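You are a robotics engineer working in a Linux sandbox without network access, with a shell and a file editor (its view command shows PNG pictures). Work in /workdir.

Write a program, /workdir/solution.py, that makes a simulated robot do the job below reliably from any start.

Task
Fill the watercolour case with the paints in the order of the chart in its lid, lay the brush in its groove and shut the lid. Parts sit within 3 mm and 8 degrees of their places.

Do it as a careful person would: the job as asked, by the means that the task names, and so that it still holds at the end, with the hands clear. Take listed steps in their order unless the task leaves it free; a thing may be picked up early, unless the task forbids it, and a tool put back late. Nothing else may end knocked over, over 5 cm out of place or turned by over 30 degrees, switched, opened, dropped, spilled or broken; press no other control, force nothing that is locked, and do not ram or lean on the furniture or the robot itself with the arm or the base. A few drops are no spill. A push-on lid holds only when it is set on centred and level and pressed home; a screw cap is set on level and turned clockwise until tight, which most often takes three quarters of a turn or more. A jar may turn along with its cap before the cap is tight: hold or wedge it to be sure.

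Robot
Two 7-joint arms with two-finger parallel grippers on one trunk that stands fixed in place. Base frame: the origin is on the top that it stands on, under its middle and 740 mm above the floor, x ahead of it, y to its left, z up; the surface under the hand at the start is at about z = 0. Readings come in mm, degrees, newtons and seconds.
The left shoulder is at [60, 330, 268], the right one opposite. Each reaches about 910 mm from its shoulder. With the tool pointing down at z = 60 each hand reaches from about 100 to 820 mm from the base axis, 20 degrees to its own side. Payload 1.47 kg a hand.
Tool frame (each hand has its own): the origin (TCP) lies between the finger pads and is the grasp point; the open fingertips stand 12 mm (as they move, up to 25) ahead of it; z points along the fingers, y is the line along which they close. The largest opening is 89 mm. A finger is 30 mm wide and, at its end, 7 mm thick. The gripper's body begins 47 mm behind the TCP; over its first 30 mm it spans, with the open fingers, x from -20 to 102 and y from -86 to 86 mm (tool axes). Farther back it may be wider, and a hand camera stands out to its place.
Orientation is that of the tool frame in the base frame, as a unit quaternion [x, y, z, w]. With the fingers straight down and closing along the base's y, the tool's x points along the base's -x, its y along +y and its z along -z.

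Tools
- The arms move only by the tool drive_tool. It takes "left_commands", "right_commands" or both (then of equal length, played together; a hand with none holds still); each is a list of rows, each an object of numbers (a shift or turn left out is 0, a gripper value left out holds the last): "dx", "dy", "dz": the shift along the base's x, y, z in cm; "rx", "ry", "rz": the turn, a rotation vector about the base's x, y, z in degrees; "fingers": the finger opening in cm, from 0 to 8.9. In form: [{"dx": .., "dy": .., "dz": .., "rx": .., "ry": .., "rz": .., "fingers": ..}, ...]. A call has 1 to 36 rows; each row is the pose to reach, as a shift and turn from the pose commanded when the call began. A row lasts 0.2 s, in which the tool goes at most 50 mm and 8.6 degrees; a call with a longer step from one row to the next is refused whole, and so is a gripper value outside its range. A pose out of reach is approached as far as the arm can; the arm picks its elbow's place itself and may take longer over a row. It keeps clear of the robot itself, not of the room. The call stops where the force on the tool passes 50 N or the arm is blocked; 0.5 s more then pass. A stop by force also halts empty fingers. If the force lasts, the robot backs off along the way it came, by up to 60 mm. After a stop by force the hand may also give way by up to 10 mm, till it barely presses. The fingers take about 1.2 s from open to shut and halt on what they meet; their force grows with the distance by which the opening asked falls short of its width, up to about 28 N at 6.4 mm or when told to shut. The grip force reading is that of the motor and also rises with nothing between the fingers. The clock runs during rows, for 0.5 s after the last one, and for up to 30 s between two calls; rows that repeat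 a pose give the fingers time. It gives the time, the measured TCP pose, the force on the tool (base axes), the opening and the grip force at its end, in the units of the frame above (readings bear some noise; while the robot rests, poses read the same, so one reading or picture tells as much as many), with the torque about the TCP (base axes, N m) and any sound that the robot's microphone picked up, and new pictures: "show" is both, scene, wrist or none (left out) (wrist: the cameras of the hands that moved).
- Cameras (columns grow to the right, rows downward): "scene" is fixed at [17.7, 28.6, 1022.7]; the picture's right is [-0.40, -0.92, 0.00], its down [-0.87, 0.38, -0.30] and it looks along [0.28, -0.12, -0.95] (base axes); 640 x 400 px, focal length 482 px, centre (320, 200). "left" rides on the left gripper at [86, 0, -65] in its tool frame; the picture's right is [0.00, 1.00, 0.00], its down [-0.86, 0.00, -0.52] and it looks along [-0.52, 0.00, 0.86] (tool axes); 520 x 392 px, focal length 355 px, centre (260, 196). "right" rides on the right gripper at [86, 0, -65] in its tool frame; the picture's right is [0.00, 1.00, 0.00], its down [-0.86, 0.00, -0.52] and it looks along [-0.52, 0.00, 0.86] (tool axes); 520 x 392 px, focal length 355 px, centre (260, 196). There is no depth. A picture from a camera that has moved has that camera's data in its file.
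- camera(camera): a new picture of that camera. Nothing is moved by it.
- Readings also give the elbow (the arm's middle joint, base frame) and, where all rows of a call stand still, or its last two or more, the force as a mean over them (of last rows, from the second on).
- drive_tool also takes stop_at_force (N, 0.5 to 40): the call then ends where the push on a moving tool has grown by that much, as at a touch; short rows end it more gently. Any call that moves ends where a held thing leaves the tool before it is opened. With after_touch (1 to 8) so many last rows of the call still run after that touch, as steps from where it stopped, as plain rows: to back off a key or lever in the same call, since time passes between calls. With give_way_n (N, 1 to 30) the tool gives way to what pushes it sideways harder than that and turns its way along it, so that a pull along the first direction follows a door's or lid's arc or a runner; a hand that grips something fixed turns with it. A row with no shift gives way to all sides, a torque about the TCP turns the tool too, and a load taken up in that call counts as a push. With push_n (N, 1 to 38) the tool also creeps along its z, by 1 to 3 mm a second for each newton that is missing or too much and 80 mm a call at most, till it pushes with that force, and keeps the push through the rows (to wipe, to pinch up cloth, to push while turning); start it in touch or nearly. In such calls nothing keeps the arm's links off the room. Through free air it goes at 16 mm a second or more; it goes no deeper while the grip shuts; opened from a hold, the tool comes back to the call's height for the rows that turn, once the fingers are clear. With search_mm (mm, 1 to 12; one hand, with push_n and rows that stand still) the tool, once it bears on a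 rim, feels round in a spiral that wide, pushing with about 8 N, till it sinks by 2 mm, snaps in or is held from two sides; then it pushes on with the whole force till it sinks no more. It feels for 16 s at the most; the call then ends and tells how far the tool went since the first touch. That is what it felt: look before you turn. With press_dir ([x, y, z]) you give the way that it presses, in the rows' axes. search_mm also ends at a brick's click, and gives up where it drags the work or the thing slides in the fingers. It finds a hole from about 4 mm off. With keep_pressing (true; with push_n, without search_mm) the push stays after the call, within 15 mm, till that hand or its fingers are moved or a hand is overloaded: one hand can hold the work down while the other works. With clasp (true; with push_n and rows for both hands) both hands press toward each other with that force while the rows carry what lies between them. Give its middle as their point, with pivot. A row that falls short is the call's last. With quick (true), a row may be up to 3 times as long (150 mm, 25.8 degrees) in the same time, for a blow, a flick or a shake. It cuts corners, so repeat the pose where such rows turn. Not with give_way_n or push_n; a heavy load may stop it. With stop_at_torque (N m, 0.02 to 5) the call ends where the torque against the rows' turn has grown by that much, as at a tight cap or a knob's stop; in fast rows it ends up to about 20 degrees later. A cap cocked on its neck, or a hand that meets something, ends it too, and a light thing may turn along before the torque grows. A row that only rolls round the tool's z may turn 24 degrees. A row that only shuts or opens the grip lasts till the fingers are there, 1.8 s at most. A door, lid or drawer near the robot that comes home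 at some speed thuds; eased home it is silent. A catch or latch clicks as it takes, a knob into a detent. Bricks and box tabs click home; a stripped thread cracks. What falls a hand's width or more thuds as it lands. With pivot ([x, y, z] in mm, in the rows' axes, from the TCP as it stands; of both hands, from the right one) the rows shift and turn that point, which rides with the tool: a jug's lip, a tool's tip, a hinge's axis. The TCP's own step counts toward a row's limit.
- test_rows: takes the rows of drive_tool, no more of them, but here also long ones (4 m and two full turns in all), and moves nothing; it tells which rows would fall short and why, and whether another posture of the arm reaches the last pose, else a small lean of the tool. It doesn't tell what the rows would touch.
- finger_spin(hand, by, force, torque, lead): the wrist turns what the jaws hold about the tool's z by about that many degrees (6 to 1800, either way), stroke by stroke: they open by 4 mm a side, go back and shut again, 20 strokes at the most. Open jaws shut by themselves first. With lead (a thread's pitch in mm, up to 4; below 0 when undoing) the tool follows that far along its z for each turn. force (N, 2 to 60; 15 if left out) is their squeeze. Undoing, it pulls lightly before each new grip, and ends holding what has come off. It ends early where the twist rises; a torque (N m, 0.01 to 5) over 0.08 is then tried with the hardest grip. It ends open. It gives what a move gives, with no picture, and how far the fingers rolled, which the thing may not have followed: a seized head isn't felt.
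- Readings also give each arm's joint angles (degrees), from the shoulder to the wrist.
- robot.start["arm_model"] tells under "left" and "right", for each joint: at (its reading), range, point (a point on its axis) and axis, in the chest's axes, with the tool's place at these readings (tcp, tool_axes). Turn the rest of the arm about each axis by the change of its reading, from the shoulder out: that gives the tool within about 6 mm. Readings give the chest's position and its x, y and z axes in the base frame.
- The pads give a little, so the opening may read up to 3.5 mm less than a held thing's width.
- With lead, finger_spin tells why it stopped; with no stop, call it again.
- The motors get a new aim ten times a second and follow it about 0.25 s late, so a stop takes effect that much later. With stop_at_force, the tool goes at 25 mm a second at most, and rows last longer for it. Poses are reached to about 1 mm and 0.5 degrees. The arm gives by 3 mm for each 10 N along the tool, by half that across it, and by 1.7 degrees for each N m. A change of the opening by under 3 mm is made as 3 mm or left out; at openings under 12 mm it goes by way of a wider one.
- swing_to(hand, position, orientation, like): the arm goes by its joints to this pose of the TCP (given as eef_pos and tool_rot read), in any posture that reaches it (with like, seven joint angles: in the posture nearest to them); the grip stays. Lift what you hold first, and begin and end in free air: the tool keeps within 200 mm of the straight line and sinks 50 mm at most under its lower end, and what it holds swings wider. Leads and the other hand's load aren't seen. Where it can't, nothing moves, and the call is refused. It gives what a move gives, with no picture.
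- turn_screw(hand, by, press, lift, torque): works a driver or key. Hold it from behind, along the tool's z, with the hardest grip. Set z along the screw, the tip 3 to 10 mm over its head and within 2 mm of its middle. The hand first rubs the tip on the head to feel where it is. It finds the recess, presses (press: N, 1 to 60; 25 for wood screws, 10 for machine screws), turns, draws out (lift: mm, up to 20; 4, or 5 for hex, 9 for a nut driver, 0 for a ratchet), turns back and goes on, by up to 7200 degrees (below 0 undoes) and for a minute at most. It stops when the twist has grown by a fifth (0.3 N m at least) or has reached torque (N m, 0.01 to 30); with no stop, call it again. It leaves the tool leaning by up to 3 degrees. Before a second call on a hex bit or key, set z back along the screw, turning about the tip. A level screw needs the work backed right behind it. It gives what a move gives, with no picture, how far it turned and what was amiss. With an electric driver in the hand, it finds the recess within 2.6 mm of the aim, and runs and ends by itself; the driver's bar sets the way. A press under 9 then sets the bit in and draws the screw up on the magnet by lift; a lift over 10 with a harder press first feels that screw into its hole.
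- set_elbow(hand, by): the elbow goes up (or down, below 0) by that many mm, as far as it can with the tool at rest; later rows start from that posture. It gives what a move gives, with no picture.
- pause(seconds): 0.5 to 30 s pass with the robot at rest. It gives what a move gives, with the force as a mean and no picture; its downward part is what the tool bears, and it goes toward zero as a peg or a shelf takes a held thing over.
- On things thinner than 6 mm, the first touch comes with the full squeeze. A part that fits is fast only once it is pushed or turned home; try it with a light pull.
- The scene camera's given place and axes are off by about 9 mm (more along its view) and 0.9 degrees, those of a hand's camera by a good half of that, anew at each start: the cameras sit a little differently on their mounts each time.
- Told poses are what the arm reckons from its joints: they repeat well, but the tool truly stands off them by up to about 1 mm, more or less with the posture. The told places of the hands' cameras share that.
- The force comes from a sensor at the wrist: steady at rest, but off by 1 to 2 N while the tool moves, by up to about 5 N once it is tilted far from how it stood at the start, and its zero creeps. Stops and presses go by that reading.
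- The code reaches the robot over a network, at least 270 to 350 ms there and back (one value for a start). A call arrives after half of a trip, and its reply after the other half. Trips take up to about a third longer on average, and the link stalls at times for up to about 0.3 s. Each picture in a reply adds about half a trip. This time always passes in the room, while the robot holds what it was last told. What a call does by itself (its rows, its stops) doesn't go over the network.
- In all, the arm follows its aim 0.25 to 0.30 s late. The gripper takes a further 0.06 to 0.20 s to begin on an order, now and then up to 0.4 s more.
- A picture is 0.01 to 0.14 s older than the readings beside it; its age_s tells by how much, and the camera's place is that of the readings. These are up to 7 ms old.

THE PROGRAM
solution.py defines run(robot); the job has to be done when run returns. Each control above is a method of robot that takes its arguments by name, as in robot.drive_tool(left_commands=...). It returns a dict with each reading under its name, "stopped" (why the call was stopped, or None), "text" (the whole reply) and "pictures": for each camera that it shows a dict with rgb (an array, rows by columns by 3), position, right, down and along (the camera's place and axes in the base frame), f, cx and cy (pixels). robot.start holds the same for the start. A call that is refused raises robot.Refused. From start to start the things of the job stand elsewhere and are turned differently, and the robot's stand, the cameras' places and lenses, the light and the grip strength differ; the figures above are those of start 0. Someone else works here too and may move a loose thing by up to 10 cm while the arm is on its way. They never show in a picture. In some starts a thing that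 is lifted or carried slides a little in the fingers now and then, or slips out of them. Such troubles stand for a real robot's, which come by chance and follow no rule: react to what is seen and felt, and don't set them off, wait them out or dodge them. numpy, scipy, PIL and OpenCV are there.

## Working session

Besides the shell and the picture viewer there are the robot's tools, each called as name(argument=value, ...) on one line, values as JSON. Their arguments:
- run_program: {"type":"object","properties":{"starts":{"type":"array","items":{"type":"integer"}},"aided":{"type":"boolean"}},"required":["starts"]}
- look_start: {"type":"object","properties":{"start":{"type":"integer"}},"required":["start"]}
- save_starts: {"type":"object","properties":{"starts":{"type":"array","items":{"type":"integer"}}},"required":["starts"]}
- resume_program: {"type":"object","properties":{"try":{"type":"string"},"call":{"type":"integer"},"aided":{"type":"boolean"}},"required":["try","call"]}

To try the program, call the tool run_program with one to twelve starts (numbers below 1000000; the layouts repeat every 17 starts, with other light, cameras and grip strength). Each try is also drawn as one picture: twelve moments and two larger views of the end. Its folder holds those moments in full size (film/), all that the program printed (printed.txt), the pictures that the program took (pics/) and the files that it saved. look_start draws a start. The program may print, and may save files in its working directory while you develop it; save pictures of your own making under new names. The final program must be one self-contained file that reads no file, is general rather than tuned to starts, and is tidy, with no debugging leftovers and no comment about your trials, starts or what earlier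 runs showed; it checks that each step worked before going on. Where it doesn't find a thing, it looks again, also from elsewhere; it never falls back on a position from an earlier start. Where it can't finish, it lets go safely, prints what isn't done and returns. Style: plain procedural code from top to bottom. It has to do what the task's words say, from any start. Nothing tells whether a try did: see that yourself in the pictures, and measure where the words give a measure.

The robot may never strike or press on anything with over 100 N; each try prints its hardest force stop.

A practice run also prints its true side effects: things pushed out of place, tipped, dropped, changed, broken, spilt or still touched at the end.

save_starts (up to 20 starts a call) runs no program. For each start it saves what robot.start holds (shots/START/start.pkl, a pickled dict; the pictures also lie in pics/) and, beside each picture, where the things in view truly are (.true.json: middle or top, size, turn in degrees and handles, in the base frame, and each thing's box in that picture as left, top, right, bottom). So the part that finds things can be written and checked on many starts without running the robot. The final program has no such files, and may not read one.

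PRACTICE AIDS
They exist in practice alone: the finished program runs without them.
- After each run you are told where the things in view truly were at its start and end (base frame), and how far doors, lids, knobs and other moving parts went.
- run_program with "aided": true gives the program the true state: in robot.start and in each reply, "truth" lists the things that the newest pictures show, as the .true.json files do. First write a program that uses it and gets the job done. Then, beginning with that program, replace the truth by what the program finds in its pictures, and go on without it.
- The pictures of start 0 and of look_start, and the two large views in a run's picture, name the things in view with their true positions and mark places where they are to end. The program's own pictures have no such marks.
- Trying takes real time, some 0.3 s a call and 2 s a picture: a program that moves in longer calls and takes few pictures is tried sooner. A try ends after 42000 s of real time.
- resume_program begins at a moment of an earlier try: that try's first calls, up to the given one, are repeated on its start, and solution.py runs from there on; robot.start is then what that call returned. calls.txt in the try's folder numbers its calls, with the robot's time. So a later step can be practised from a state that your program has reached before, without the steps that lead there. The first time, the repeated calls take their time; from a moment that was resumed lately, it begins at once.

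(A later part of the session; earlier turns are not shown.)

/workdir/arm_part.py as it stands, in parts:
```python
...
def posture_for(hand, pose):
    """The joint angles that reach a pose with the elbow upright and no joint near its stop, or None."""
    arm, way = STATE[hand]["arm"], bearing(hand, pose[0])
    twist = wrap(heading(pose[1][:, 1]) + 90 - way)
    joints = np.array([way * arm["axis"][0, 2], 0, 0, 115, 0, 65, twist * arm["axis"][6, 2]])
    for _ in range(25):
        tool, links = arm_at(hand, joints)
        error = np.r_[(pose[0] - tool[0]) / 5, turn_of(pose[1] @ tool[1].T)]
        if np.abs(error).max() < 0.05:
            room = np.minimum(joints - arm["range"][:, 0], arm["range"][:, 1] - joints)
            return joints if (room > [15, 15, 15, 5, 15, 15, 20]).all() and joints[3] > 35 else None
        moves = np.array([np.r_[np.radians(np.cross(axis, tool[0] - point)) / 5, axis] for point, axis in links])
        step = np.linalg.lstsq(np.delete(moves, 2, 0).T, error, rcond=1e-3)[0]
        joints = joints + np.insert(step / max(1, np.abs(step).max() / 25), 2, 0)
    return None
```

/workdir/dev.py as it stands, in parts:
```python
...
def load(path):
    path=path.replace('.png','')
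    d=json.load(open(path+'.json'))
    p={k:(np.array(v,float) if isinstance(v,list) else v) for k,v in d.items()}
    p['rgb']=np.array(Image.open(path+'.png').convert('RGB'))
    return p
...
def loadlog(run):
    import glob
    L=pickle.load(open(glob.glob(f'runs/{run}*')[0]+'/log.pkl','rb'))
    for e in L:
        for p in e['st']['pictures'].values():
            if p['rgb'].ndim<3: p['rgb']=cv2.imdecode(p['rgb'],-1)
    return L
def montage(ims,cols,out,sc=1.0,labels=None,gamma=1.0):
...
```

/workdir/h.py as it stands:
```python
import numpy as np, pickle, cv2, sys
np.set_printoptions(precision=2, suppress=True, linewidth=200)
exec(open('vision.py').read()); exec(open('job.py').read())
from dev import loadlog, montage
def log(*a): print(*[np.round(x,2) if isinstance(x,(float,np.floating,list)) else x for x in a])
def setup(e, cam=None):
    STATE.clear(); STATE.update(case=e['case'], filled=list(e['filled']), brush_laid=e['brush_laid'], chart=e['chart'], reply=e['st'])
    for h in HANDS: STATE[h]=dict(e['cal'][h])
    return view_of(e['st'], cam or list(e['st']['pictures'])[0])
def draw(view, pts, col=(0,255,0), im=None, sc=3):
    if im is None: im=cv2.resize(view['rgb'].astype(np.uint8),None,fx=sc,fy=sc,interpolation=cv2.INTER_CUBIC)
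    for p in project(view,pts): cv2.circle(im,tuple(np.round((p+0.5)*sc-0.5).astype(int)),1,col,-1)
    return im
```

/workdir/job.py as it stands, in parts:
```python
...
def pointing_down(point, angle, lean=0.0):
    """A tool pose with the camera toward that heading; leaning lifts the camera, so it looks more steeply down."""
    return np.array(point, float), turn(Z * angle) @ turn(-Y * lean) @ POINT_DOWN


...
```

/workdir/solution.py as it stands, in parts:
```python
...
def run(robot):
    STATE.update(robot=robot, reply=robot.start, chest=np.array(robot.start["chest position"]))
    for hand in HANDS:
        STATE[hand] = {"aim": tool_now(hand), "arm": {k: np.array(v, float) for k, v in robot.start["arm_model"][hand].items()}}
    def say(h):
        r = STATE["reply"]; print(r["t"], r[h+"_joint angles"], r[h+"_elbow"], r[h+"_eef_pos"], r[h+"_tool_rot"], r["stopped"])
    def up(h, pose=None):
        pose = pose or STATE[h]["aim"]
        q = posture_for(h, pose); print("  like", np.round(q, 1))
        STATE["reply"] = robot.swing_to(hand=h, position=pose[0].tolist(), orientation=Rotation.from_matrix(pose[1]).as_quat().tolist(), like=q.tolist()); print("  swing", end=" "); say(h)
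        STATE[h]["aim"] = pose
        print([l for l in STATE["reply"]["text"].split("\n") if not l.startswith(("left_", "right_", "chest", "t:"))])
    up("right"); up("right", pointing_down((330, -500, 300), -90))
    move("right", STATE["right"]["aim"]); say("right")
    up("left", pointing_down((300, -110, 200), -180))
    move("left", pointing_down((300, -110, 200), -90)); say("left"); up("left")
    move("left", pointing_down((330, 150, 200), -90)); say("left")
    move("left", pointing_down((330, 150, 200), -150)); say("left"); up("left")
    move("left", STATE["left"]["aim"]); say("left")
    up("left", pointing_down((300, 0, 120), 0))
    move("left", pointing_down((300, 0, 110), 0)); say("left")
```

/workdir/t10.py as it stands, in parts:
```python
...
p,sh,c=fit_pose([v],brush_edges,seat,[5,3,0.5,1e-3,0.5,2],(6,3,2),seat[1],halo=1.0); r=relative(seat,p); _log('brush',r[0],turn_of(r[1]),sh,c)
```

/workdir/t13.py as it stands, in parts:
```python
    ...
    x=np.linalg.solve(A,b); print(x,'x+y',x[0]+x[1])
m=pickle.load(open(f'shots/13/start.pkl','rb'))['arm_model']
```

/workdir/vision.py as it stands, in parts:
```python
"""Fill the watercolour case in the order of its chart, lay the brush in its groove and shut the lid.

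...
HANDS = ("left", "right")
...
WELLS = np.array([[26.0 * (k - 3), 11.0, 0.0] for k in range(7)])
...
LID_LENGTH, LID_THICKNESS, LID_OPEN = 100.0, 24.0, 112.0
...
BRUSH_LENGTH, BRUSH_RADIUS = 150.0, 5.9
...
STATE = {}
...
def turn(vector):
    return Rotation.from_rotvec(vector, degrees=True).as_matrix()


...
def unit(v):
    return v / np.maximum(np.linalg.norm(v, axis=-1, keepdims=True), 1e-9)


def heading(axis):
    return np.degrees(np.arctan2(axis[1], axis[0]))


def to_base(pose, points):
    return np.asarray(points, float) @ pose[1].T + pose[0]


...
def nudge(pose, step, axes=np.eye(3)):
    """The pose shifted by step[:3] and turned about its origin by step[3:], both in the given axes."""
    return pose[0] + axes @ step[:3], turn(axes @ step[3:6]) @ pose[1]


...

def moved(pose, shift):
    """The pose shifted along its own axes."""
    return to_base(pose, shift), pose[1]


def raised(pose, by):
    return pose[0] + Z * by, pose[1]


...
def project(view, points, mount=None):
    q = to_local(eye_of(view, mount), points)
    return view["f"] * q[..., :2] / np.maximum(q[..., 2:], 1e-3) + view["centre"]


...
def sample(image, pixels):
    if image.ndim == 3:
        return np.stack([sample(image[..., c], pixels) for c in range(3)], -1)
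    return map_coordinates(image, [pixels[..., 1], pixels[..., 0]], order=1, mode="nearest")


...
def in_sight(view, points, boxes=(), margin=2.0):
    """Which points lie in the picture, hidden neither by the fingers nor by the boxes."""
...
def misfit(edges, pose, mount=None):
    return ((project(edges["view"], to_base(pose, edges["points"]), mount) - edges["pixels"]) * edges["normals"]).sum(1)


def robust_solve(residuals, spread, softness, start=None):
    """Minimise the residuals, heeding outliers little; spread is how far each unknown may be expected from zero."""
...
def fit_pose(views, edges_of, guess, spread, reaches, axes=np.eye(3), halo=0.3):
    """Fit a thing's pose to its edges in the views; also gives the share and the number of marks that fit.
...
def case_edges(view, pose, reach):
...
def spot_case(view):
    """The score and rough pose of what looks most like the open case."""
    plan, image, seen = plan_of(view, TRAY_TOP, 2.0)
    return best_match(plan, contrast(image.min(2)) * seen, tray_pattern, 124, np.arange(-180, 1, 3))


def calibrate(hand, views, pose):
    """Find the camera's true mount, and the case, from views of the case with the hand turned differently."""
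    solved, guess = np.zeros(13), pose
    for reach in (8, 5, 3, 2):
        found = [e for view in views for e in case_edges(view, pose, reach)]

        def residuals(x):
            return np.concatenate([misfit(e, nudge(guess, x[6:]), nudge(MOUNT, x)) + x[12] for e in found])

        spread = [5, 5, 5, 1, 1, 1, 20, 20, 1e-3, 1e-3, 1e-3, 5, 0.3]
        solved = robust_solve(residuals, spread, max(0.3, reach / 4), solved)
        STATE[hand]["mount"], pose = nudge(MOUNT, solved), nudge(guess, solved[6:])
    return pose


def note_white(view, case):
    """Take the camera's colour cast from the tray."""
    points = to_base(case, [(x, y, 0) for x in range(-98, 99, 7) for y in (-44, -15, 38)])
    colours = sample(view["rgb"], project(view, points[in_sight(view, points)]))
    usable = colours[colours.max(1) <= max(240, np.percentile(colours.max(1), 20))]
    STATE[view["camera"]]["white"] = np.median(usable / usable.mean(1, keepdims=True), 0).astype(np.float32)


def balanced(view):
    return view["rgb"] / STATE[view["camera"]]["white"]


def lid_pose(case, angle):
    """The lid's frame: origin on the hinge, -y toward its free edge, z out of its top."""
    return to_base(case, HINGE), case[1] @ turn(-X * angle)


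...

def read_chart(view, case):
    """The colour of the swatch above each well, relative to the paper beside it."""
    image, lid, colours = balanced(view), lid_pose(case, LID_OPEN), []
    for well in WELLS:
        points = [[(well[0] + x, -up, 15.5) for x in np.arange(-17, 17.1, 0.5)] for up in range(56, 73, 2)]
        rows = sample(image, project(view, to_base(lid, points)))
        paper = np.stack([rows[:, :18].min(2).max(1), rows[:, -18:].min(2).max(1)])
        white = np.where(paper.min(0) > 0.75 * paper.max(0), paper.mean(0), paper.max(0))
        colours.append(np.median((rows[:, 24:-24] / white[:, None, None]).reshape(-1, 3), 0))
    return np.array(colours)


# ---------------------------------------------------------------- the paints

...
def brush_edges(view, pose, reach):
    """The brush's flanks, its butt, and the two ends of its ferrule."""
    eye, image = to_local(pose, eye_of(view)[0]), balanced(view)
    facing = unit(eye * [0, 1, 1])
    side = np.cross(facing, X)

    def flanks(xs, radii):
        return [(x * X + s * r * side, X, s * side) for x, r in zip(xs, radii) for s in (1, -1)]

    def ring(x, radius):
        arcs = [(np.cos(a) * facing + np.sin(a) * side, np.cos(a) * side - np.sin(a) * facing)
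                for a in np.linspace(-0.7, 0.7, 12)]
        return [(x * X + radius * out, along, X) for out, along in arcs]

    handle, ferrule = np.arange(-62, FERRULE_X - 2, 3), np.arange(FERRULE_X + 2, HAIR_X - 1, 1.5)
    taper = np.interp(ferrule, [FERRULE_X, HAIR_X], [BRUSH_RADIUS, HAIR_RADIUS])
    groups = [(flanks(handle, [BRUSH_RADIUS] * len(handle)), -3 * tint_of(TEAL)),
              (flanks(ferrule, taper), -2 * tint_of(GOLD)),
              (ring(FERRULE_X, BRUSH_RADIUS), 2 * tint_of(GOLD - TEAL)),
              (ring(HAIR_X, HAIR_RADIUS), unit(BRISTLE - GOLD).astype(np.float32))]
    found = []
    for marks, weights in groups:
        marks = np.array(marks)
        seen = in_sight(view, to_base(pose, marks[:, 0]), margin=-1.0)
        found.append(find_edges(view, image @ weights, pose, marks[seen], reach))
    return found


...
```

```bash
cd /workdir; cat > t15.py <<'E'
exec(open('h.py').read()); exec(open('arm_part.py').read().replace("return joints if (room","return joints if 1 or (room").replace(".all() and joints[3] > 35",".all()"))
s=pickle.load(open('shots/13/start.pkl','rb'))
STATE['chest']=np.array(s['chest position'])
for h in HANDS: STATE[h]={'arm':{k:np.array(v,float) for k,v in s['arm_model'][h].items()}}
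for r in (100,130,150,170,180,190,200,220,240):
    print(r,[None if (q:=posture_for('right',pointing_down((60+r,-330,z),-90))) is None else q[[1,3,5]].round() for z in (30,44,90,130,170)])
import json,glob
for k in range(17):
    T=json.load(open(glob.glob(f'shots/{k}/pics/*scene.true.json')[0]))
    T=T if isinstance(T,list) else T.get('things',T)
    allT={}
    for f in glob.glob(f'shots/{k}/pics/*.true.json'):
        t=json.load(open(f)); t=t if isinstance(t,list) else t.get('things',t)
        for x in t: allT[x['name']]=x
    b=allT.get('travel brush'); c=allT['watercolour case']
    print(k,c['centre'],c['yaw'],b and (b['centre'],b['yaw'],round(np.hypot(b['centre'][0]-60,b['centre'][1]+14+330))))
E
python3 t15.py; grep -v hardest runs/006_start13/log.txt | sed -n '/pic 3[0-9] call 95/,/lid top/p' | cut -c1-250 | head -50
```

```text
100 [None, None, array([-124.,  194.,  110.]), array([-107.,  186.,  102.]), array([-99., 178., 101.])]
130 [array([-97., 201.,  76.]), array([-97., 199.,  78.]), array([-93., 191.,  83.]), array([-90., 184.,  86.]), array([-86., 176.,  90.])]
150 [array([-58., 194.,  44.]), array([-66., 193.,  53.]), array([-77., 188.,  69.]), array([-79., 182.,  77.]), array([-78., 175.,  83.])]
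170 [array([-43., 189.,  34.]), array([-50., 189.,  41.]), array([-64., 185.,  60.]), array([-69., 179.,  70.]), array([-70., 173.,  77.])]
180 [array([-38., 187.,  31.]), array([-44., 187.,  38.]), array([-59., 183.,  56.]), array([-64., 178.,  66.]), array([-66., 172.,  74.])]
190 [array([-33., 185.,  28.]), array([-39., 185.,  35.]), array([-54., 181.,  52.]), array([-60., 176.,  63.]), array([-63., 171.,  72.])]
200 [array([-29., 183.,  26.]), array([-35., 183.,  33.]), array([-49., 180.,  50.]), array([-56., 175.,  61.]), array([-59., 169.,  70.])]
220 [array([-23., 179.,  24.]), array([-28., 179.,  29.]), array([-41., 176.,  45.]), array([-48., 172.,  56.]), array([-52., 167.,  65.])]
240 [array([-18., 175.,  23.]), array([-22., 175.,  27.]), array([-35., 173.,  42.]), array([-42., 169.,  53.]), array([-46., 164.,  62.])]
0 [301.0, -115.0, 17.0] -87.0 ([255.0, -368.0, 23.0], -90.0, 196)
1 [305.0, -115.0, 17.0] -83.0 ([256.0, -344.0, 23.0], -91.0, 196)
2 [315.0, -112.0, 17.0] -77.0 ([258.0, -363.0, 23.0], -91.0, 199)
3 [307.0, -99.0, 17.0] -90.0 ([261.0, -367.0, 23.0], -88.0, 202)
4 [307.0, -99.0, 17.0] -90.0 ([253.0, -345.0, 23.0], -98.0, 193)
5 [303.0, -112.0, 17.0] -94.0 ([258.0, -354.0, 23.0], -92.0, 198)
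6 [307.0, -99.0, 17.0] -90.0 ([276.0, -394.0, 23.0], -81.0, 222)
7 [297.0, -103.0, 17.0] -97.0 ([260.0, -355.0, 23.0], -95.0, 200)
8 [300.0, -104.0, 17.0] -99.0 ([256.0, -350.0, 23.0], -94.0, 196)
9 [301.0, -112.0, 17.0] -89.0 ([259.0, -361.0, 23.0], -89.0, 200)
10 [309.0, -107.0, 17.0] -93.0 ([258.0, -363.0, 23.0], -89.0, 199)
11 [302.0, -123.0, 17.0] -83.0 ([256.0, -344.0, 23.0], -91.0, 196)
12 [298.0, -115.0, 17.0] -88.0 ([255.0, -344.0, 23.0], -91.0, 195)
13 [272.0, -134.0, 17.0] -90.0 ([223.0, -420.0, 23.0], -88.0, 180)
14 [311.0, -111.0, 17.0] -87.0 ([269.0, -378.0, 23.0], -84.0, 212)
15 [309.0, 110.0, 17.0] -113.0 ([255.0, -135.0, 28.0], -90.0, 286)
16 [299.0, 85.0, 17.0] -82.0 ([256.0, -133.0, 27.0], -89.0, 288)
```

```bash
cd /workdir; grep -v hardest runs/006_start13/log.txt | awk '$1>195' | cut -c1-260 | head -60; grep -v hardest runs/006_start0/log.txt | grep -n -E "brush|!|SET|HUNT|INSERT" | cut -c1-220 | tail -40
```

```text
 [0.81 0.45 0.13 0.21 0.32 0.51 0.27]
 [0.   0.04 0.13 0.61 0.75 0.23 0.13]]
 [[4.8 1.4 7.3 4.5 4.3]
 [2.4 3.3 6.7 4.1 4.8]
 [0.8 4.5 6.  4.4 4.9]
 [6.6 7.  2.7 4.  3.8]
 [7.6 7.7 1.4 5.7 3.9]
 [7.  6.  4.6 6.3 2.5]
 [3.4 4.  5.  4.4 3.9]] None
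 [[4.8 1.4 7.3 4.5 4.3 3.  7.2 3.3 5.7]
 [2.4 3.3 6.7 4.1 4.8 1.1 7.3 2.6 4.7]
 [0.8 4.5 6.  4.4 4.9 2.  6.9 2.6 4. ]
 [6.6 7.  2.7 4.  3.8 6.4 5.2 4.7 1.5]
 [7.6 7.7 1.4 5.7 3.9 7.1 4.1 5.7 3.4]
 [7.  6.  4.6 6.3 2.5 6.2 3.4 4.2 4.5]
 [3.4 4.  5.  4.4 3.9 2.4 5.7 0.8 3.4]] [ 223.48 -419.58   23.95]
 197.3    pic 37 call 85 ['right'] 
 199.8 seen 6 [ 361.1  -355.47   17.3 ] [-0.01 -0.    1.  ] [0.4  0.23 0.08] [4.4 3.1 3.1 5.7 7.  5.1 0.8] 28.71
 199.8    pic 38 call 86 ['right'] 
 201.6 pick fit [ 361.24 -355.11   15.81] 105.39 [-0.02 -0.01  1.  ] 1.00 0.19
 204.5 pick left 0.51
 206.7    pic 39 call 90 ['right'] [('brown', [283.0, -212.0, 46.0], -90.0, 1)]
 210.3 grip [ 0.37  0.13 22.89] [-0.01  0.45  0.03] 1.00 76
 210.3 case fit [ 0.43 -0.4  -0.18] 0.82 47
 211.5    ! call 92 drive_tool ['STOPPED stopped in row 8 (right hand): the force on the tool changed by as much as was asked; the commanded ']
 214.1 INSERT [-0.07 -0.11 -0.21] [-0.2 -0.2  0.7]
 215.8    pic 40 call 94 ['right'] [('brown', [283.0, -212.0, 27.0], -90.0, 0)]
 217.3 case fit [-0.25 -0.11 -0.36] 0.95 52
 217.3 sits 6 [ 0.2  -0.05  0.01] [ 0.01 -0.24 -0.21] 1.00 0.54
 217.3    pic 41 call 95 ['right'] 
 220.8    pic 42 call 96 ['right'] 
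 223.1 brush fit [ 223.48 -420.86   23.95] -88.74 0.26 0.77 175
 226.7 brush left 0.48
 228.3    pic 43 call 100 ['right'] [('brush', [241.0, -133.0, 46.0], -91.0, 16)]
 232.1 brush grip [12.32  0.33 22.81] [-0.   -2.14  0.26] 0.49 56
 232.1 brush grip [13.35  0.28 24.55] [-0.02  2.99  0.26] 0.57 65
 232.1 case fit [-0.76  0.   -0.28] 1.00 38
 233.3    ! call 102 drive_tool ['STOPPED stopped in row 7 (right hand): the force on the tool changed by as much as was asked; the commanded ']
 235.9 brush in 0.93
 239.8    pic 44 call 106 ['right'] [('brush', [241.0, -133.0, 25.0], -90.0, 15)]
 244.5 view case 0.77 [ 272. -134.   25.]
 244.5 case fit [ 0.63 -0.18 -0.3 ] 0.98 120
 244.5 brush sits [-0.81 -0.07 -0.03] [0.   0.02 0.3 ] 0.98
 249.4    pic 45 call 108 ['left'] 
 253.4 view case 0.78 [ 272. -134.   25.]
 253.4 case fit [0.13 0.35 0.02] 1.00 122
 253.4    pic 46 call 109 ['left'] 
 258.3 view case 0.82 [ 272. -134.   25.]
 258.3 case fit [-0.06 -0.02 -0.02] 1.00 122
 258.3 sits 0 [ 0.4  -0.26 -1.06] [-0.31 -1.34  0.44] 1.00 0.92
 258.3 sits 1 [ 0.65 -0.18 -1.32] [-0.74 -1.88  0.05] 1.00 0.61
 258.3 sits 2 [ 0.49 -0.18 -1.19] [-1.15 -1.24  0.1 ] 1.00 0.64
 258.3 sits 3 [ 0.29  0.03 -1.31] [-0.99 -2.18  0.01] 0.99 1.33
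 258.3 sits 4 [-0.02 -0.05 -1.3 ] [ 0.73  0.35 -0.36] 1.00 1.20
 258.3 sits 5 [-0.82 -0.11 -1.06] [-0.52  3.59 -0.31] 1.00 1.55
 258.3 sits 6 [-0.81 -0.32 -0.77] [-1.87  3.56 -0.43] 1.00 0.82
 258.3 brush sits [-0.53  0.02  0.  ] [0.   0.85 0.3 ] 0.91
 261.2 test_rows every row is in reach
 272.8 arc True [-1.5  0.2  0.2]
 272.8    ! call 114 drive_tool ['heard: thud']
1:   0.0    ! call 1 camera ['taken']
2:   0.0    pic 0 call 1 ['scene'] [('case', [301.0, -115.0, 17.0], -87.0, 0), ('yellow', [292.0, 181.0, 17.0], -84.0, 0), ('orange', [325.0, -336.0, 17.0], -101.0, 0), ('red', [387.0, 146.0, 17.0], -76.0, 0), ('purple',
45:  69.7    ! call 24 drive_tool ['STOPPED stopped in row 8 (left hand): the force on the tool changed by as much as was asked; the commanded p']
46:  72.5 INSERT [-0.19  0.19 -0.79] [ 0.2 -0.1  0.2]
59:  93.7    ! call 35 drive_tool ['STOPPED stopped in row 8 (right hand): the force on the tool changed by as much as was asked; the commanded ']
60:  96.3 INSERT [ 0.06  0.4  -0.78] [-0.1 -0.3  1.2]
72: 118.2    ! call 46 drive_tool ['STOPPED stopped in row 8 (left hand): the force on the tool changed by as much as was asked; the commanded p']
73: 120.9 INSERT [ 0.08  0.56 -0.46] [-0.2  0.2  0.2]
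81: 131.8 HUNT paint 4 [ 392.84 -426.31   12.94]
92: 153.4    ! call 60 drive_tool ['STOPPED stopped in row 8 (right hand): the force on the tool changed by as much as was asked; the commanded ']
93: 155.9 INSERT [ 0.03  0.61 -0.5 ] [0.  0.2 0.4]
105: 178.6    ! call 71 drive_tool ['STOPPED stopped in row 8 (left hand): the force on the tool changed by as much as was asked; the commanded p']
106: 181.3 INSERT [ 0.37  0.11 -0.43] [-0.2 -0.3  0.5]
118: 203.2 INSERT [ 0.48  0.32 -0.28] [-0.4  0.7  3.1]
130: 225.9    ! call 92 drive_tool ['STOPPED stopped in row 8 (right hand): the force on the tool changed by as much as was asked; the commanded ']
131: 228.5 INSERT [-0.45  0.38 -0.58] [-0.1 -0.1  0.8]
137: 237.3 brush fit [ 254.98 -367.62   22.6 ] -90.12 0.72 0.84 192
138: 241.9 brush left 0.51
139: 243.6    pic 45 call 100 ['right'] [('brush', [270.0, -116.0, 47.0], -87.0, 15)]
140: 247.1 brush grip [14.02 -0.37 22.18] [ 0.   -0.56 -0.4 ] 0.62 71
142: 248.5    ! call 102 drive_tool ['STOPPED stopped in row 7 (right hand): the force on the tool changed by as much as was asked; the commanded ']
143: 250.9 brush in 1.82
144: 254.6    pic 46 call 106 ['right'] [('brush', [271.0, -116.0, 25.0], -87.0, 15)]
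147: 259.3 brush sits [ 0.33  0.66 -0.03] [-0.    0.02  0.22] 0.98
161: 273.2 brush sits [ 0.09  0.43 -0.  ] [-0.    0.94  0.27] 0.85
164: 288.1    ! call 114 drive_tool ['heard: thud']
165: 294.6    ! call 117 drive_tool ['STOPPED stopped in row 15 (left hand): the force on the tool changed by as much as was asked; the commanded ']
167: 298.7    pic 49 call 118 ['left'] [('blue', [314.0, -141.0, 27.0], -87.0, 0), ('brush', [270.0, -116.0, 25.0], -87.0, 20), ('lid', [301.0, -115.0, 37.0], -0.0, None)]
```

```bash
cd /workdir; grep -v hardest runs/006_start15/log.txt | cut -c1-600 | head -24; echo; grep -v hardest runs/006_start2/log.txt | cut -c1-200 | head -30; cat > t16.py <<'E'
exec(open('h.py').read())
ims=[]
for run,idx in (('006_start15',(2,6)),('006_start2',(2,3,4,5))):
    L=loadlog(run)
    for i in idx:
        v=setup(L[i]); ims.append(v['rgb'])
montage(ims,3,'v/m.png')
E
python3 t16.py
```

```text
   0.0    ! call 1 camera ['taken']
   0.0    pic 0 call 1 ['scene'] [('case', [309.0, 110.0, 17.0], -113.0, 0), ('yellow', [292.0, 393.0, 17.0], -84.0, 0), ('orange', [327.0, -104.0, 23.0], -102.0, 3), ('red', [387.0, 358.0, 17.0], -76.0, 0), ('purple', [391.0, -193.0, 18.0], -90.0, 3), ('blue', [381.0, 418.0, 17.0], -85.0, 0), ('green', [286.0, 319.0, 17.0], -102.0, 0), ('brown', [396.0, -74.0, 25.0], -75.0, 3), ('brush', [255.0, -135.0, 28.0], -90.0, 42), ('lid', [384.0, 78.0, 68.0], 112.0, None), ('pink', [381.0, 300.0, 17.0], -92.0, 0), ('teal', [402.0, -133.0, 22.0], -84.0, 3)]
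   0.0 scene case 0.88 [308. 124.  25.]
   0.0    pic 1 call 2 ['left'] 
   3.6 hand case 0.83 [312. 110.  25.]
   3.6    pic 2 call 3 ['left'] 
   6.5    pic 3 call 4 ['left'] 
   8.5    pic 4 call 5 ['left'] 
  12.3    pic 5 call 6 ['left'] 
  14.2 calibrated left [310.05 109.88  25.  ] -113.75 [ 84.27  -0.26 -58.04] [0.97 0.99 0.99 0.98]
  18.5    pic 6 call 8 ['right'] 
  22.3    pic 7 call 9 ['right'] 
  24.3    pic 8 call 10 ['right'] 
  28.3    pic 9 call 11 ['right'] 
  30.2 calibrated right [308.63 110.98  25.  ] -113.29 [ 87.82  -3.87 -68.62] [0.94 1.   1.   1.  ]
  30.2 chart [[0.99 0.96 0.79 0.42 0.13 0.19 0.2 ]
 [0.81 0.45 0.13 0.21 0.32 0.34 0.17]
 [0.   0.03 0.13 0.61 0.74 0.19 0.12]]
  34.6    pic 10 call 13 ['left'] 
  38.6 survey [(array([388., 359.,  14.]), array([0.83, 0.23, 0.22], dtype=float32)), (array([292., 395.,  15.]), array([1.01, 0.86, 0.35], dtype=float32)), (array([383., 419.,  14.]), array([0.24, 0.34, 0.59], dtype=float32)), (array([382., 300.,  13.]), array([0.99, 0.67, 0.8 ], dtype=float32)), (array([287., 320.,  16.]), array([0.59, 0.78, 0.65], dtype=float32))] 
 [[4.8 1.3 7.2 4.3 4.2]
 [2.4 3.4 6.7 3.9 4.8]
 [0.8 4.7 6.  4.2 4.9]
 [6.6 7.3 2.8 4.2 3.9]

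   0.0    ! call 1 camera ['taken']
   0.0    pic 0 call 1 ['scene'] [('case', [315.0, -112.0, 17.0], -77.0, 0), ('yellow', [291.0, 195.0, 17.0], -85.0, 0), ('orange', [329.0, -333.0, 17.0], -102.0, 0), ('red', [385.0, 158.0, 17.0], -77
   0.0 scene case 0.77 [ 320. -122.   25.]
   0.0    pic 1 call 2 ['left'] 
   3.8 hand case 0.78 [ 322. -118.   25.]
   3.8    pic 2 call 3 ['left'] 
   6.8    pic 3 call 4 ['left'] 
   8.9    pic 4 call 5 ['left'] 
  13.3    pic 5 call 6 ['left'] 
  15.3 calibrated left [ 320.41 -116.29   25.  ] -77.15 [ 82.23  -1.72 -61.08] [0.93 0.99 0.59 0.58]
  15.3    ! call 7 camera ['taken']
  15.3    pic 6 call 7 ['scene'] 
  15.3 scene case 0.77 [ 320. -122.   25.]
  15.3    pic 7 call 8 ['left'] 
  22.0 hand case 0.85 [ 318. -118.   25.]
  22.0    pic 8 call 9 ['left'] 
  25.0    pic 9 call 10 ['left'] 
  27.0    pic 10 call 11 ['left'] 
  31.4    pic 11 call 12 ['left'] 
  33.5 calibrated left [ 320.22 -115.85   25.  ] -77.05 [ 83.15  -2.09 -60.69] [0.98 0.99 0.59 0.56]
  33.5    ! call 13 camera ['taken']
  33.5    pic 12 call 13 ['scene'] 
  33.5 scene case 0.77 [ 320. -122.   25.]
  33.5    pic 13 call 14 ['left'] 
  40.2 hand case 0.85 [ 320. -116.   25.]
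  40.2    pic 14 call 15 ['left'] 
  43.2    pic 15 call 16 ['left'] 
  45.2    pic 16 call 17 ['left'] 
  49.5    pic 17 call 18 ['left'] 
  51.5 calibrated left [ 320.06 -115.75   25.  ] -77.11 [ 83.74  -2.38 -60.6 ] [0.94 0.98 0.59 0.57]
```

View /workdir/v/m.png

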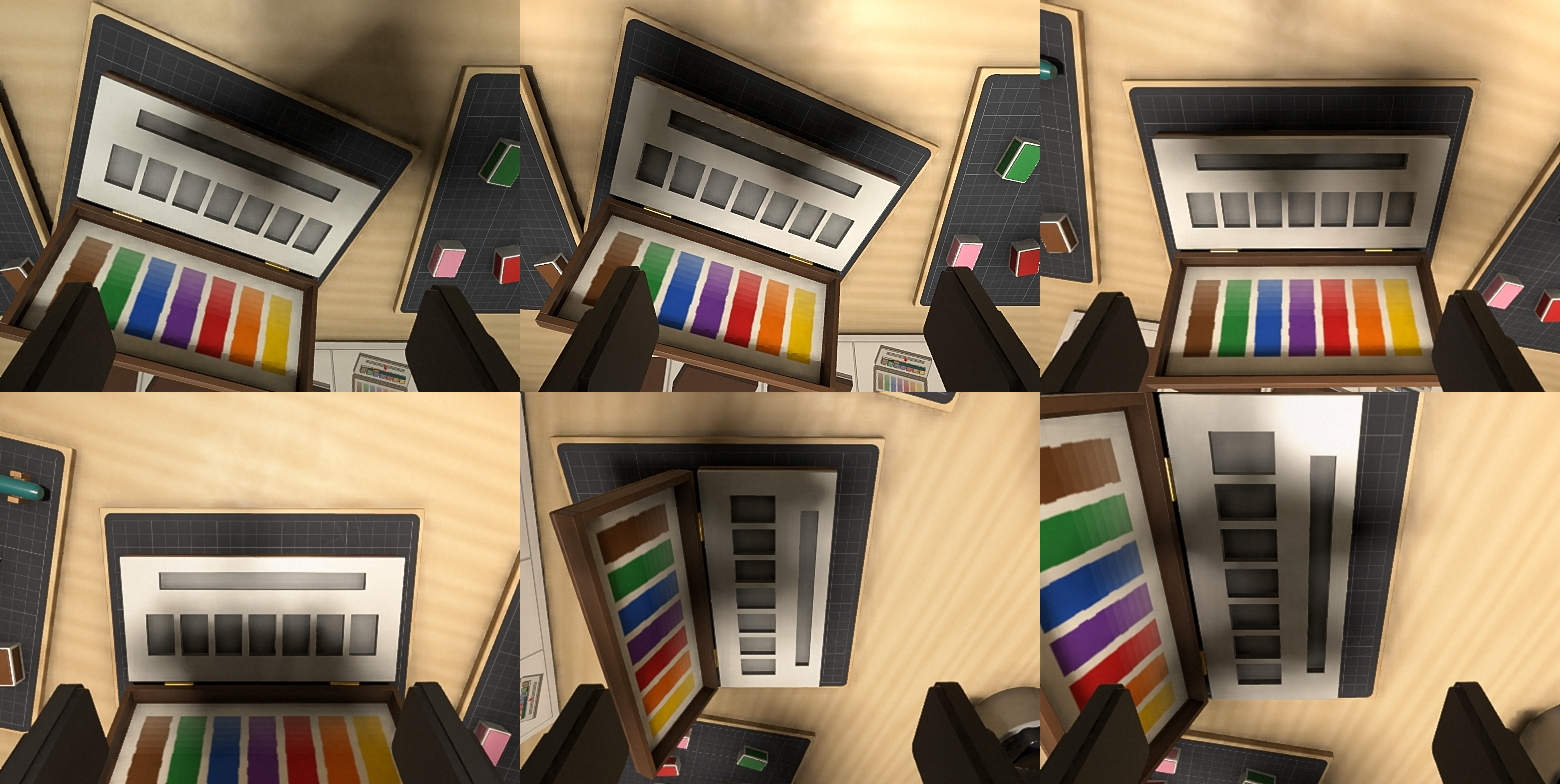

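```bash
cd /workdir; python3 - <<'E'
s=open('vision.py').read()
old=s[s.index('def calibrate('):s.index('def note_white')]
new='''def calibrate(hand, views, pose):
    """Find the camera's true mount, and the case, from views of the case with the hand turned differently."""
    STATE[hand]["mount"], solved = MOUNT, np.zeros(13)
    starts = [raised(moved(pose, shift), 0) for shift in 9 * np.array([0 * X, X, -X, Y, -Y])]
    seen_at = [max((fit_pose([view], case_edges, start, [9, 9, 9, 1, 1, 3], (10, 6, 3, 2)) for start in starts),
                   key=lambda fit: fit[1])[0] for view in views]
    for reach, softness in ((2, 5.0), (3, 0.7), (2, 0.5)):
        found = [e for view, place in zip(views, seen_at) for e in case_edges(view, place, reach)]

        def residuals(x):
            return np.concatenate([misfit(e, nudge(pose, x[6:]), nudge(MOUNT, x)) + x[12] for e in found])

        solved = robust_solve(residuals, [5, 5, 5, 1, 1, 1, 20, 20, 1e-3, 1e-3, 1e-3, 5, 0.3], softness, solved)
        STATE[hand]["mount"], seen_at = nudge(MOUNT, solved), [nudge(pose, solved[6:])] * len(views)
    return seen_at[0]


'''.replace("raised(moved(pose, shift), 0)","moved(pose, shift)")
s=s.replace(old,new)
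old=s[s.index('def read_chart('):s.index('# ---------------------------------------------------------------- the paints')]
new='''def read_swatch(view, case, k):
    """The colour of the swatch above well k, relative to the paper beside it; None if it is not wholly in sight."""
    points = [[(WELLS[k, 0] + x, -up, 15.5) for x in np.arange(-17, 17.1, 0.5)] for up in range(56, 73, 2)]
    points = to_base(lid_pose(case, LID_OPEN), points)
    if not in_sight(view, points).all():
        return None
    rows = sample(balanced(view), project(view, points))
    paper = np.stack([rows[:, :18].min(2).max(1), rows[:, -18:].min(2).max(1)])
    white = np.where(paper.min(0) > 0.75 * paper.max(0), paper.mean(0), paper.max(0))
    return np.median((rows[:, 24:-24] / white[:, None, None]).reshape(-1, 3), 0)


'''
s=s.replace(old,new)
open('vision.py','w').write(s)
E
cat > t16.py <<'E'
exec(open('h.py').read())
import time
M0=MOUNT
rng=np.random.default_rng(0)
for run,idx in (('006_start2',(2,3,4,5)),('006_start15',(2,3,4,5)),('006_start15',(6,7,8,9)),('006_start13',(2,3,4,5)),('006_start13',(6,7,8,9)),('006_start0',(6,7,8,9))):
    L=loadlog(run)
    for trial in range(4):
        MOUNT=M0
        views=[setup(L[i]) for i in idx]; hand=views[0]['camera']
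        MOUNT=nudge(M0,(trial>0)*rng.normal(size=6)*[4,4,4,.5,.5,.5]); STATE[hand]['mount']=MOUNT
        t=time.time()
        sc,pose=spot_case(views[0])
        pose=calibrate(hand,views,pose)
        shares = [fit_pose([view], case_edges, pose, [0.5, 0.5, 0.5, 0.1, 0.1, 0.2], (2,))[1] for view in views]
        print(run,hand,pose[0],round(heading(pose[1][:,0]),2),STATE[hand]['mount'][0],np.array(shares),round(time.time()-t,1))
    note_white(views[0],pose)
    for v in views: print('   ',[None if (c:=read_swatch(v,pose,k)) is None else (c*100).round().astype(int).tolist() for k in range(7)])
E
python3 t16.py
```

```text
006_start2 left [ 314.81 -112.73   25.  ] -77.11 [ 87.68   2.78 -59.97] [0.94 0.99 0.96 0.95] 1.7
006_start2 left [ 314.81 -112.73   25.  ] -77.11 [ 87.69   2.78 -59.97] [0.94 0.99 0.96 0.95] 1.6
006_start2 left [ 329.48 -122.02   25.  ] -77.19 [ 73.96  -9.27 -60.48] [0.85 0.93 0.78 0.87] 1.6
006_start2 left [ 314.81 -112.73   25.  ] -77.1 [ 87.69   2.8  -59.96] [0.94 0.99 0.96 0.95] 1.7
    [None, [92, 44, 3], [78, 13, 13], [43, 22, 64], [14, 33, 79], [17, 53, 24], [44, 27, 14]]
    [None, None, None, None, None, None, None]
    [[106, 86, 2], [96, 43, 3], [78, 11, 8], [40, 19, 51], [14, 31, 72], [16, 52, 21], [36, 21, 8]]
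    [None, None, None, [43, 22, 65], None, None, None]
006_start15 left [310.05 109.88  25.  ] -113.75 [ 84.27  -0.26 -58.04] [0.97 0.99 0.99 0.98] 1.5
006_start15 left [310.05 109.88  25.  ] -113.76 [ 84.26  -0.25 -58.04] [0.97 1.   0.99 0.98] 1.5
006_start15 left [310.05 109.88  25.  ] -113.76 [ 84.27  -0.25 -58.03] [0.97 1.   0.99 0.98] 1.5
006_start15 left [310.05 109.88  25.  ] -113.76 [ 84.26  -0.24 -58.04] [0.97 1.   0.99 0.98] 1.5
    [[101, 81, 0], [98, 45, 3], [81, 13, 12], [42, 21, 60], None, None, None]
    [None, None, None, None, None, None, None]
    [[105, 85, 2], [95, 44, 3], [79, 12, 11], [42, 21, 59], [12, 31, 72], [13, 44, 18], [40, 23, 8]]
    [None, None, None, [43, 21, 61], None, None, None]
006_start15 right [308.63 110.98  25.  ] -113.29 [ 87.82  -3.87 -68.62] [0.94 1.   1.   1.  ] 1.6
006_start15 right [308.63 110.99  25.  ] -113.28 [ 87.82  -3.86 -68.61] [0.94 1.   1.   1.  ] 1.5
006_start15 right [308.63 110.98  25.  ] -113.29 [ 87.82  -3.89 -68.61] [0.94 1.   1.   1.  ] 1.6
006_start15 right [308.62 110.98  25.  ] -113.3 [ 87.83  -3.87 -68.62] [0.94 1.   1.   1.  ] 1.6
    [[98, 80, 0], [94, 45, 4], [78, 13, 13], [42, 21, 61], None, None, None]
    [None, None, None, [44, 20, 53], None, None, None]
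    [None, None, None, None, [13, 32, 75], [15, 50, 22], [40, 24, 10]]
    [None, None, None, [43, 22, 63], [12, 30, 70], None, None]
006_start13 left [ 272.16 -134.57   25.  ] -90.07 [ 86.78  -1.38 -67.08] [0.96 0.99 0.97 0.96] 1.5
006_start13 left [ 264.25 -126.79   25.  ] -90.02 [ 92.63   6.37 -67.87] [0.95 0.98 0.6  0.57] 1.4
006_start13 left [ 272.16 -134.58   25.  ] -90.08 [ 86.78  -1.36 -67.09] [0.96 0.99 0.97 0.96] 1.4
006_start13 left [ 272.16 -134.58   25.  ] -90.08 [ 86.77  -1.36 -67.09] [0.96 0.99 0.97 0.96] 1.4
    [[98, 80, 0], [93, 44, 5], [79, 13, 13], [42, 22, 61], [14, 32, 76], [16, 52, 24], None]
    [None, None, [91, 11, 8], [41, 17, 50], [9, 23, 54], [15, 50, 22], None]
    [[104, 83, 1], [95, 43, 3], [76, 11, 10], [41, 20, 57], [13, 31, 75], [15, 52, 23], [40, 24, 10]]
    [None, None, None, [42, 21, 62], [12, 30, 71], None, None]
006_start13 right [ 272.35 -134.82   25.  ] -90.06 [ 82.67  -0.66 -65.33] [1.   0.98 0.99 0.98] 1.3
006_start13 right [ 272.35 -134.82   25.  ] -90.05 [ 82.7   -0.68 -65.3 ] [1.   0.98 0.99 0.98] 1.3
006_start13 right [ 272.36 -134.83   25.  ] -90.06 [ 82.58  -0.64 -65.41] [1.   0.98 0.99 0.98] 1.3
006_start13 right [ 272.35 -134.82   25.  ] -90.06 [ 82.7   -0.66 -65.3 ] [1.   0.98 0.99 0.98] 1.3
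    [None, None, None, None, None, None, None]
    [[105, 84, 0], [100, 46, 4], [84, 13, 12], [43, 21, 60], [13, 32, 73], [15, 52, 22], [46, 27, 13]]
    [None, None, None, None, None, None, None]
    [[110, 88, 2], [100, 46, 4], [82, 12, 11], [42, 20, 59], [12, 31, 72], [15, 52, 21], [41, 23, 8]]
006_start0 right [ 301.2  -114.43   25.  ] -87.04 [ 82.43   1.47 -65.48] [0.98 1.   0.98 1.  ] 1.4
006_start0 right [ 301.2  -114.43   25.  ] -87.04 [ 82.42   1.47 -65.49] [0.98 1.   0.98 1.  ] 1.4
006_start0 right [ 301.2  -114.43   25.  ] -87.04 [ 82.42   1.5  -65.49] [0.98 1.   0.98 1.  ] 1.4
006_start0 right [ 301.2  -114.43   25.  ] -87.04 [ 82.41   1.49 -65.5 ] [0.98 1.   0.98 1.  ] 1.2
    [[101, 81, 0], [96, 45, 5], [81, 13, 13], [42, 22, 61], [14, 32, 75], [16, 51, 23], [45, 27, 13]]
    [None, None, None, None, None, None, None]
    [[104, 84, 2], [96, 45, 4], [80, 13, 12], [42, 21, 60], [13, 31, 74], [15, 51, 22], [36, 21, 9]]
    [None, None, None, [43, 21, 61], None, None, None]
```

```bash
cd /workdir; python3 - <<'E'
s=open('vision.py').read()
s=s.replace('''    starts = [moved(pose, shift) for shift in 9 * np.array([0 * X, X, -X, Y, -Y])]
''','''    starts = [moved(pose, (x, y, 0)) for x in (0, -11, 11, -22, 22) for y in (0, -12, 12)]
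''')
s=s.replace('''    handle, ferrule = np.arange(-62''','''    butt = X * (BRUSH_RADIUS - BRUSH_LENGTH / 2)
    back = unit(np.cross(eye - butt, side))
    back *= -np.sign(back[0])
    end = [(butt + BRUSH_RADIUS * out, along, out) for a in np.linspace(-0.8, 0.8, 12)
           for out, along in [(np.cos(a) * back + np.sin(a) * side, np.cos(a) * side - np.sin(a) * back)]]
    handle, ferrule = np.arange(-62''')
s=s.replace('''groups = [(flanks(handle, [BRUSH_RADIUS] * len(handle)), -3''','''groups = [(flanks(handle, [BRUSH_RADIUS] * len(handle)) + end, -3''')
open('vision.py','w').write(s)
E
python3 t16.py | grep -v "^ " ; cat > t17.py <<'E'
exec(open('h.py').read())
ims=[]
for run,idx,true in (('006_start13',(41,42,43,44),None),('006_start0',(43,44,45,46),None)):
    L=loadlog(run)
    for i in idx:
        v=setup(L[i]); b=[x for x in L[i]['st']['truth'] if 'brush' in x['name']][0]
        pose=(np.array(b['centre'],float),turn(Z*b['yaw']))
        pose,share,count=fit_pose([v],brush_edges,pose,[3,3,1,1e-3,1,1],(8,4,2),pose[1],halo=1.0)
        E_=brush_edges(v,pose,2)
        print(run,i,b['centre'],pose[0],share,[(len(e['points']),e['sought']) for e in E_], 'butt',misfit(E_[0],pose)[E_[0]['points'][:,0]<-69].round(1))
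        im=None
        for e in E_:
            im=draw(v,to_base(pose,e['points']),im=im,sc=2)
        ims.append(im)
montage(ims,4,'v/m.png',0.5)
montage([ims[2],ims[6]],2,'v/m2.png',0.9)
E
python3 t17.py
```

```text
006_start2 left [ 314.81 -112.73   25.  ] -77.11 [ 87.68   2.78 -59.97] [0.94 0.99 0.96 0.95] 2.3
006_start2 left [ 314.81 -112.73   25.  ] -77.11 [ 87.69   2.78 -59.97] [0.94 0.99 0.96 0.95] 2.5
006_start2 left [ 314.81 -112.73   25.  ] -77.11 [ 87.67   2.77 -59.98] [0.94 0.99 0.96 0.95] 2.5
006_start2 left [ 314.81 -112.73   25.  ] -77.1 [ 87.69   2.8  -59.96] [0.94 0.99 0.96 0.95] 2.5
006_start15 left [310.05 109.88  25.  ] -113.75 [ 84.27  -0.26 -58.04] [0.97 0.99 0.99 0.98] 2.5
006_start15 left [310.05 109.88  25.  ] -113.76 [ 84.26  -0.25 -58.04] [0.97 1.   0.99 0.98] 2.5
006_start15 left [310.05 109.88  25.  ] -113.76 [ 84.27  -0.25 -58.03] [0.97 1.   0.99 0.98] 2.6
006_start15 left [310.05 109.88  25.  ] -113.76 [ 84.26  -0.24 -58.04] [0.97 1.   0.99 0.98] 2.3
006_start15 right [308.63 110.98  25.  ] -113.29 [ 87.82  -3.87 -68.62] [0.94 1.   1.   1.  ] 2.2
006_start15 right [308.63 110.99  25.  ] -113.28 [ 87.82  -3.86 -68.62] [0.94 1.   1.   1.  ] 2.2
006_start15 right [308.63 110.98  25.  ] -113.29 [ 87.82  -3.89 -68.61] [0.94 1.   1.   1.  ] 2.3
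006_start15 right [308.62 110.98  25.  ] -113.3 [ 87.83  -3.87 -68.62] [0.94 1.   1.   1.  ] 2.2
006_start13 left [ 272.16 -134.57   25.  ] -90.07 [ 86.78  -1.38 -67.08] [0.96 0.99 0.97 0.96] 2.2
006_start13 left [ 272.16 -134.57   25.  ] -90.07 [ 86.78  -1.36 -67.08] [0.96 0.99 0.97 0.96] 2.1
006_start13 left [ 272.16 -134.58   25.  ] -90.08 [ 86.78  -1.36 -67.09] [0.96 0.99 0.97 0.96] 2.2
006_start13 left [ 272.16 -134.58   25.  ] -90.08 [ 86.77  -1.36 -67.09] [0.96 0.99 0.97 0.96] 2.2
006_start13 right [ 272.35 -134.82   25.  ] -90.06 [ 82.67  -0.66 -65.33] [1.   0.98 0.99 0.98] 2.2
006_start13 right [ 272.35 -134.82   25.  ] -90.05 [ 82.7   -0.68 -65.3 ] [1.   0.98 0.99 0.98] 2.2
006_start13 right [ 272.36 -134.83   25.  ] -90.06 [ 82.58  -0.64 -65.41] [1.   0.98 0.99 0.98] 2.1
006_start13 right [ 272.35 -134.82   25.  ] -90.06 [ 82.7   -0.66 -65.3 ] [1.   0.98 0.99 0.98] 2.1
006_start0 right [ 301.2  -114.43   25.  ] -87.04 [ 82.43   1.47 -65.48] [0.98 1.   0.98 1.  ] 2.2
006_start0 right [ 301.2  -114.43   25.  ] -87.04 [ 82.42   1.47 -65.49] [0.98 1.   0.98 1.  ] 2.2
006_start0 right [ 301.2  -114.43   25.  ] -87.04 [ 82.42   1.5  -65.49] [0.98 1.   0.98 1.  ] 2.3
006_start0 right [ 301.2  -114.43   25.  ] -87.04 [ 82.41   1.49 -65.5 ] [0.98 1.   0.98 1.  ] 2.2
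006_start13 41 [223.0, -420.0, 23.0] [ 223.67 -420.31   22.85] 0.9841269841269841 [(71, 72), (30, 30), (12, 12), (12, 12)] butt [0.9 0.6 0.4 0.2 0.2 0.1 0.3 0.4 0.6 0.8 1.1 1.3]
006_start13 42 [223.0, -420.0, 23.0] [ 223.12 -419.93   22.87] 0.7222222222222222 [(53, 72), (30, 30), (12, 12), (11, 12)] butt [1.5 1.1 0.7 0.5 0.3 0.3 0.3 0.4 0.5 0.8]
006_start13 43 [241.0, -133.0, 46.0] [ 241.11 -133.55   45.81] 0.711864406779661 [(47, 60), (26, 30), (12, 12), (12, 12)] butt []
006_start13 44 [241.0, -133.0, 25.0] [ 240.88 -133.48   26.46] 0.9682539682539683 [(68, 72), (30, 30), (12, 12), (12, 12)] butt [0.4 0.2 0.1 0.2 0.4 0.5 0.5 0.5 0.5 0.5 0.5 0.7]
006_start0 43 [255.0, -368.0, 23.0] [ 254.9  -367.24   23.08] 0.9761904761904762 [(69, 72), (30, 30), (12, 12), (12, 12)] butt [0.9 0.6 0.4 0.2 0.2 0.2 0.3 0.5 0.7 1.  1.2 1.5]
006_start0 44 [255.0, -368.0, 23.0] [ 254.8  -367.28   22.84] 0.6984126984126984 [(53, 72), (30, 30), (12, 12), (12, 12)] butt [1.1 1.  0.7 0.5 0.4 0.4 0.4 0.6 0.7 1.4]
006_start0 45 [270.0, -116.0, 47.0] [ 270.81 -115.97   46.8 ] 0.635593220338983 [(34, 63), (29, 30), (12, 12), (11, 12)] butt [1.1 0.6]
006_start0 46 [271.0, -116.0, 25.0] [ 270.9  -116.15   25.2 ] 0.8968253968253969 [(62, 72), (30, 30), (12, 12), (12, 12)] butt [ 0.1 -1.  -2.  -1.9 -1.4 -0.7]
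```

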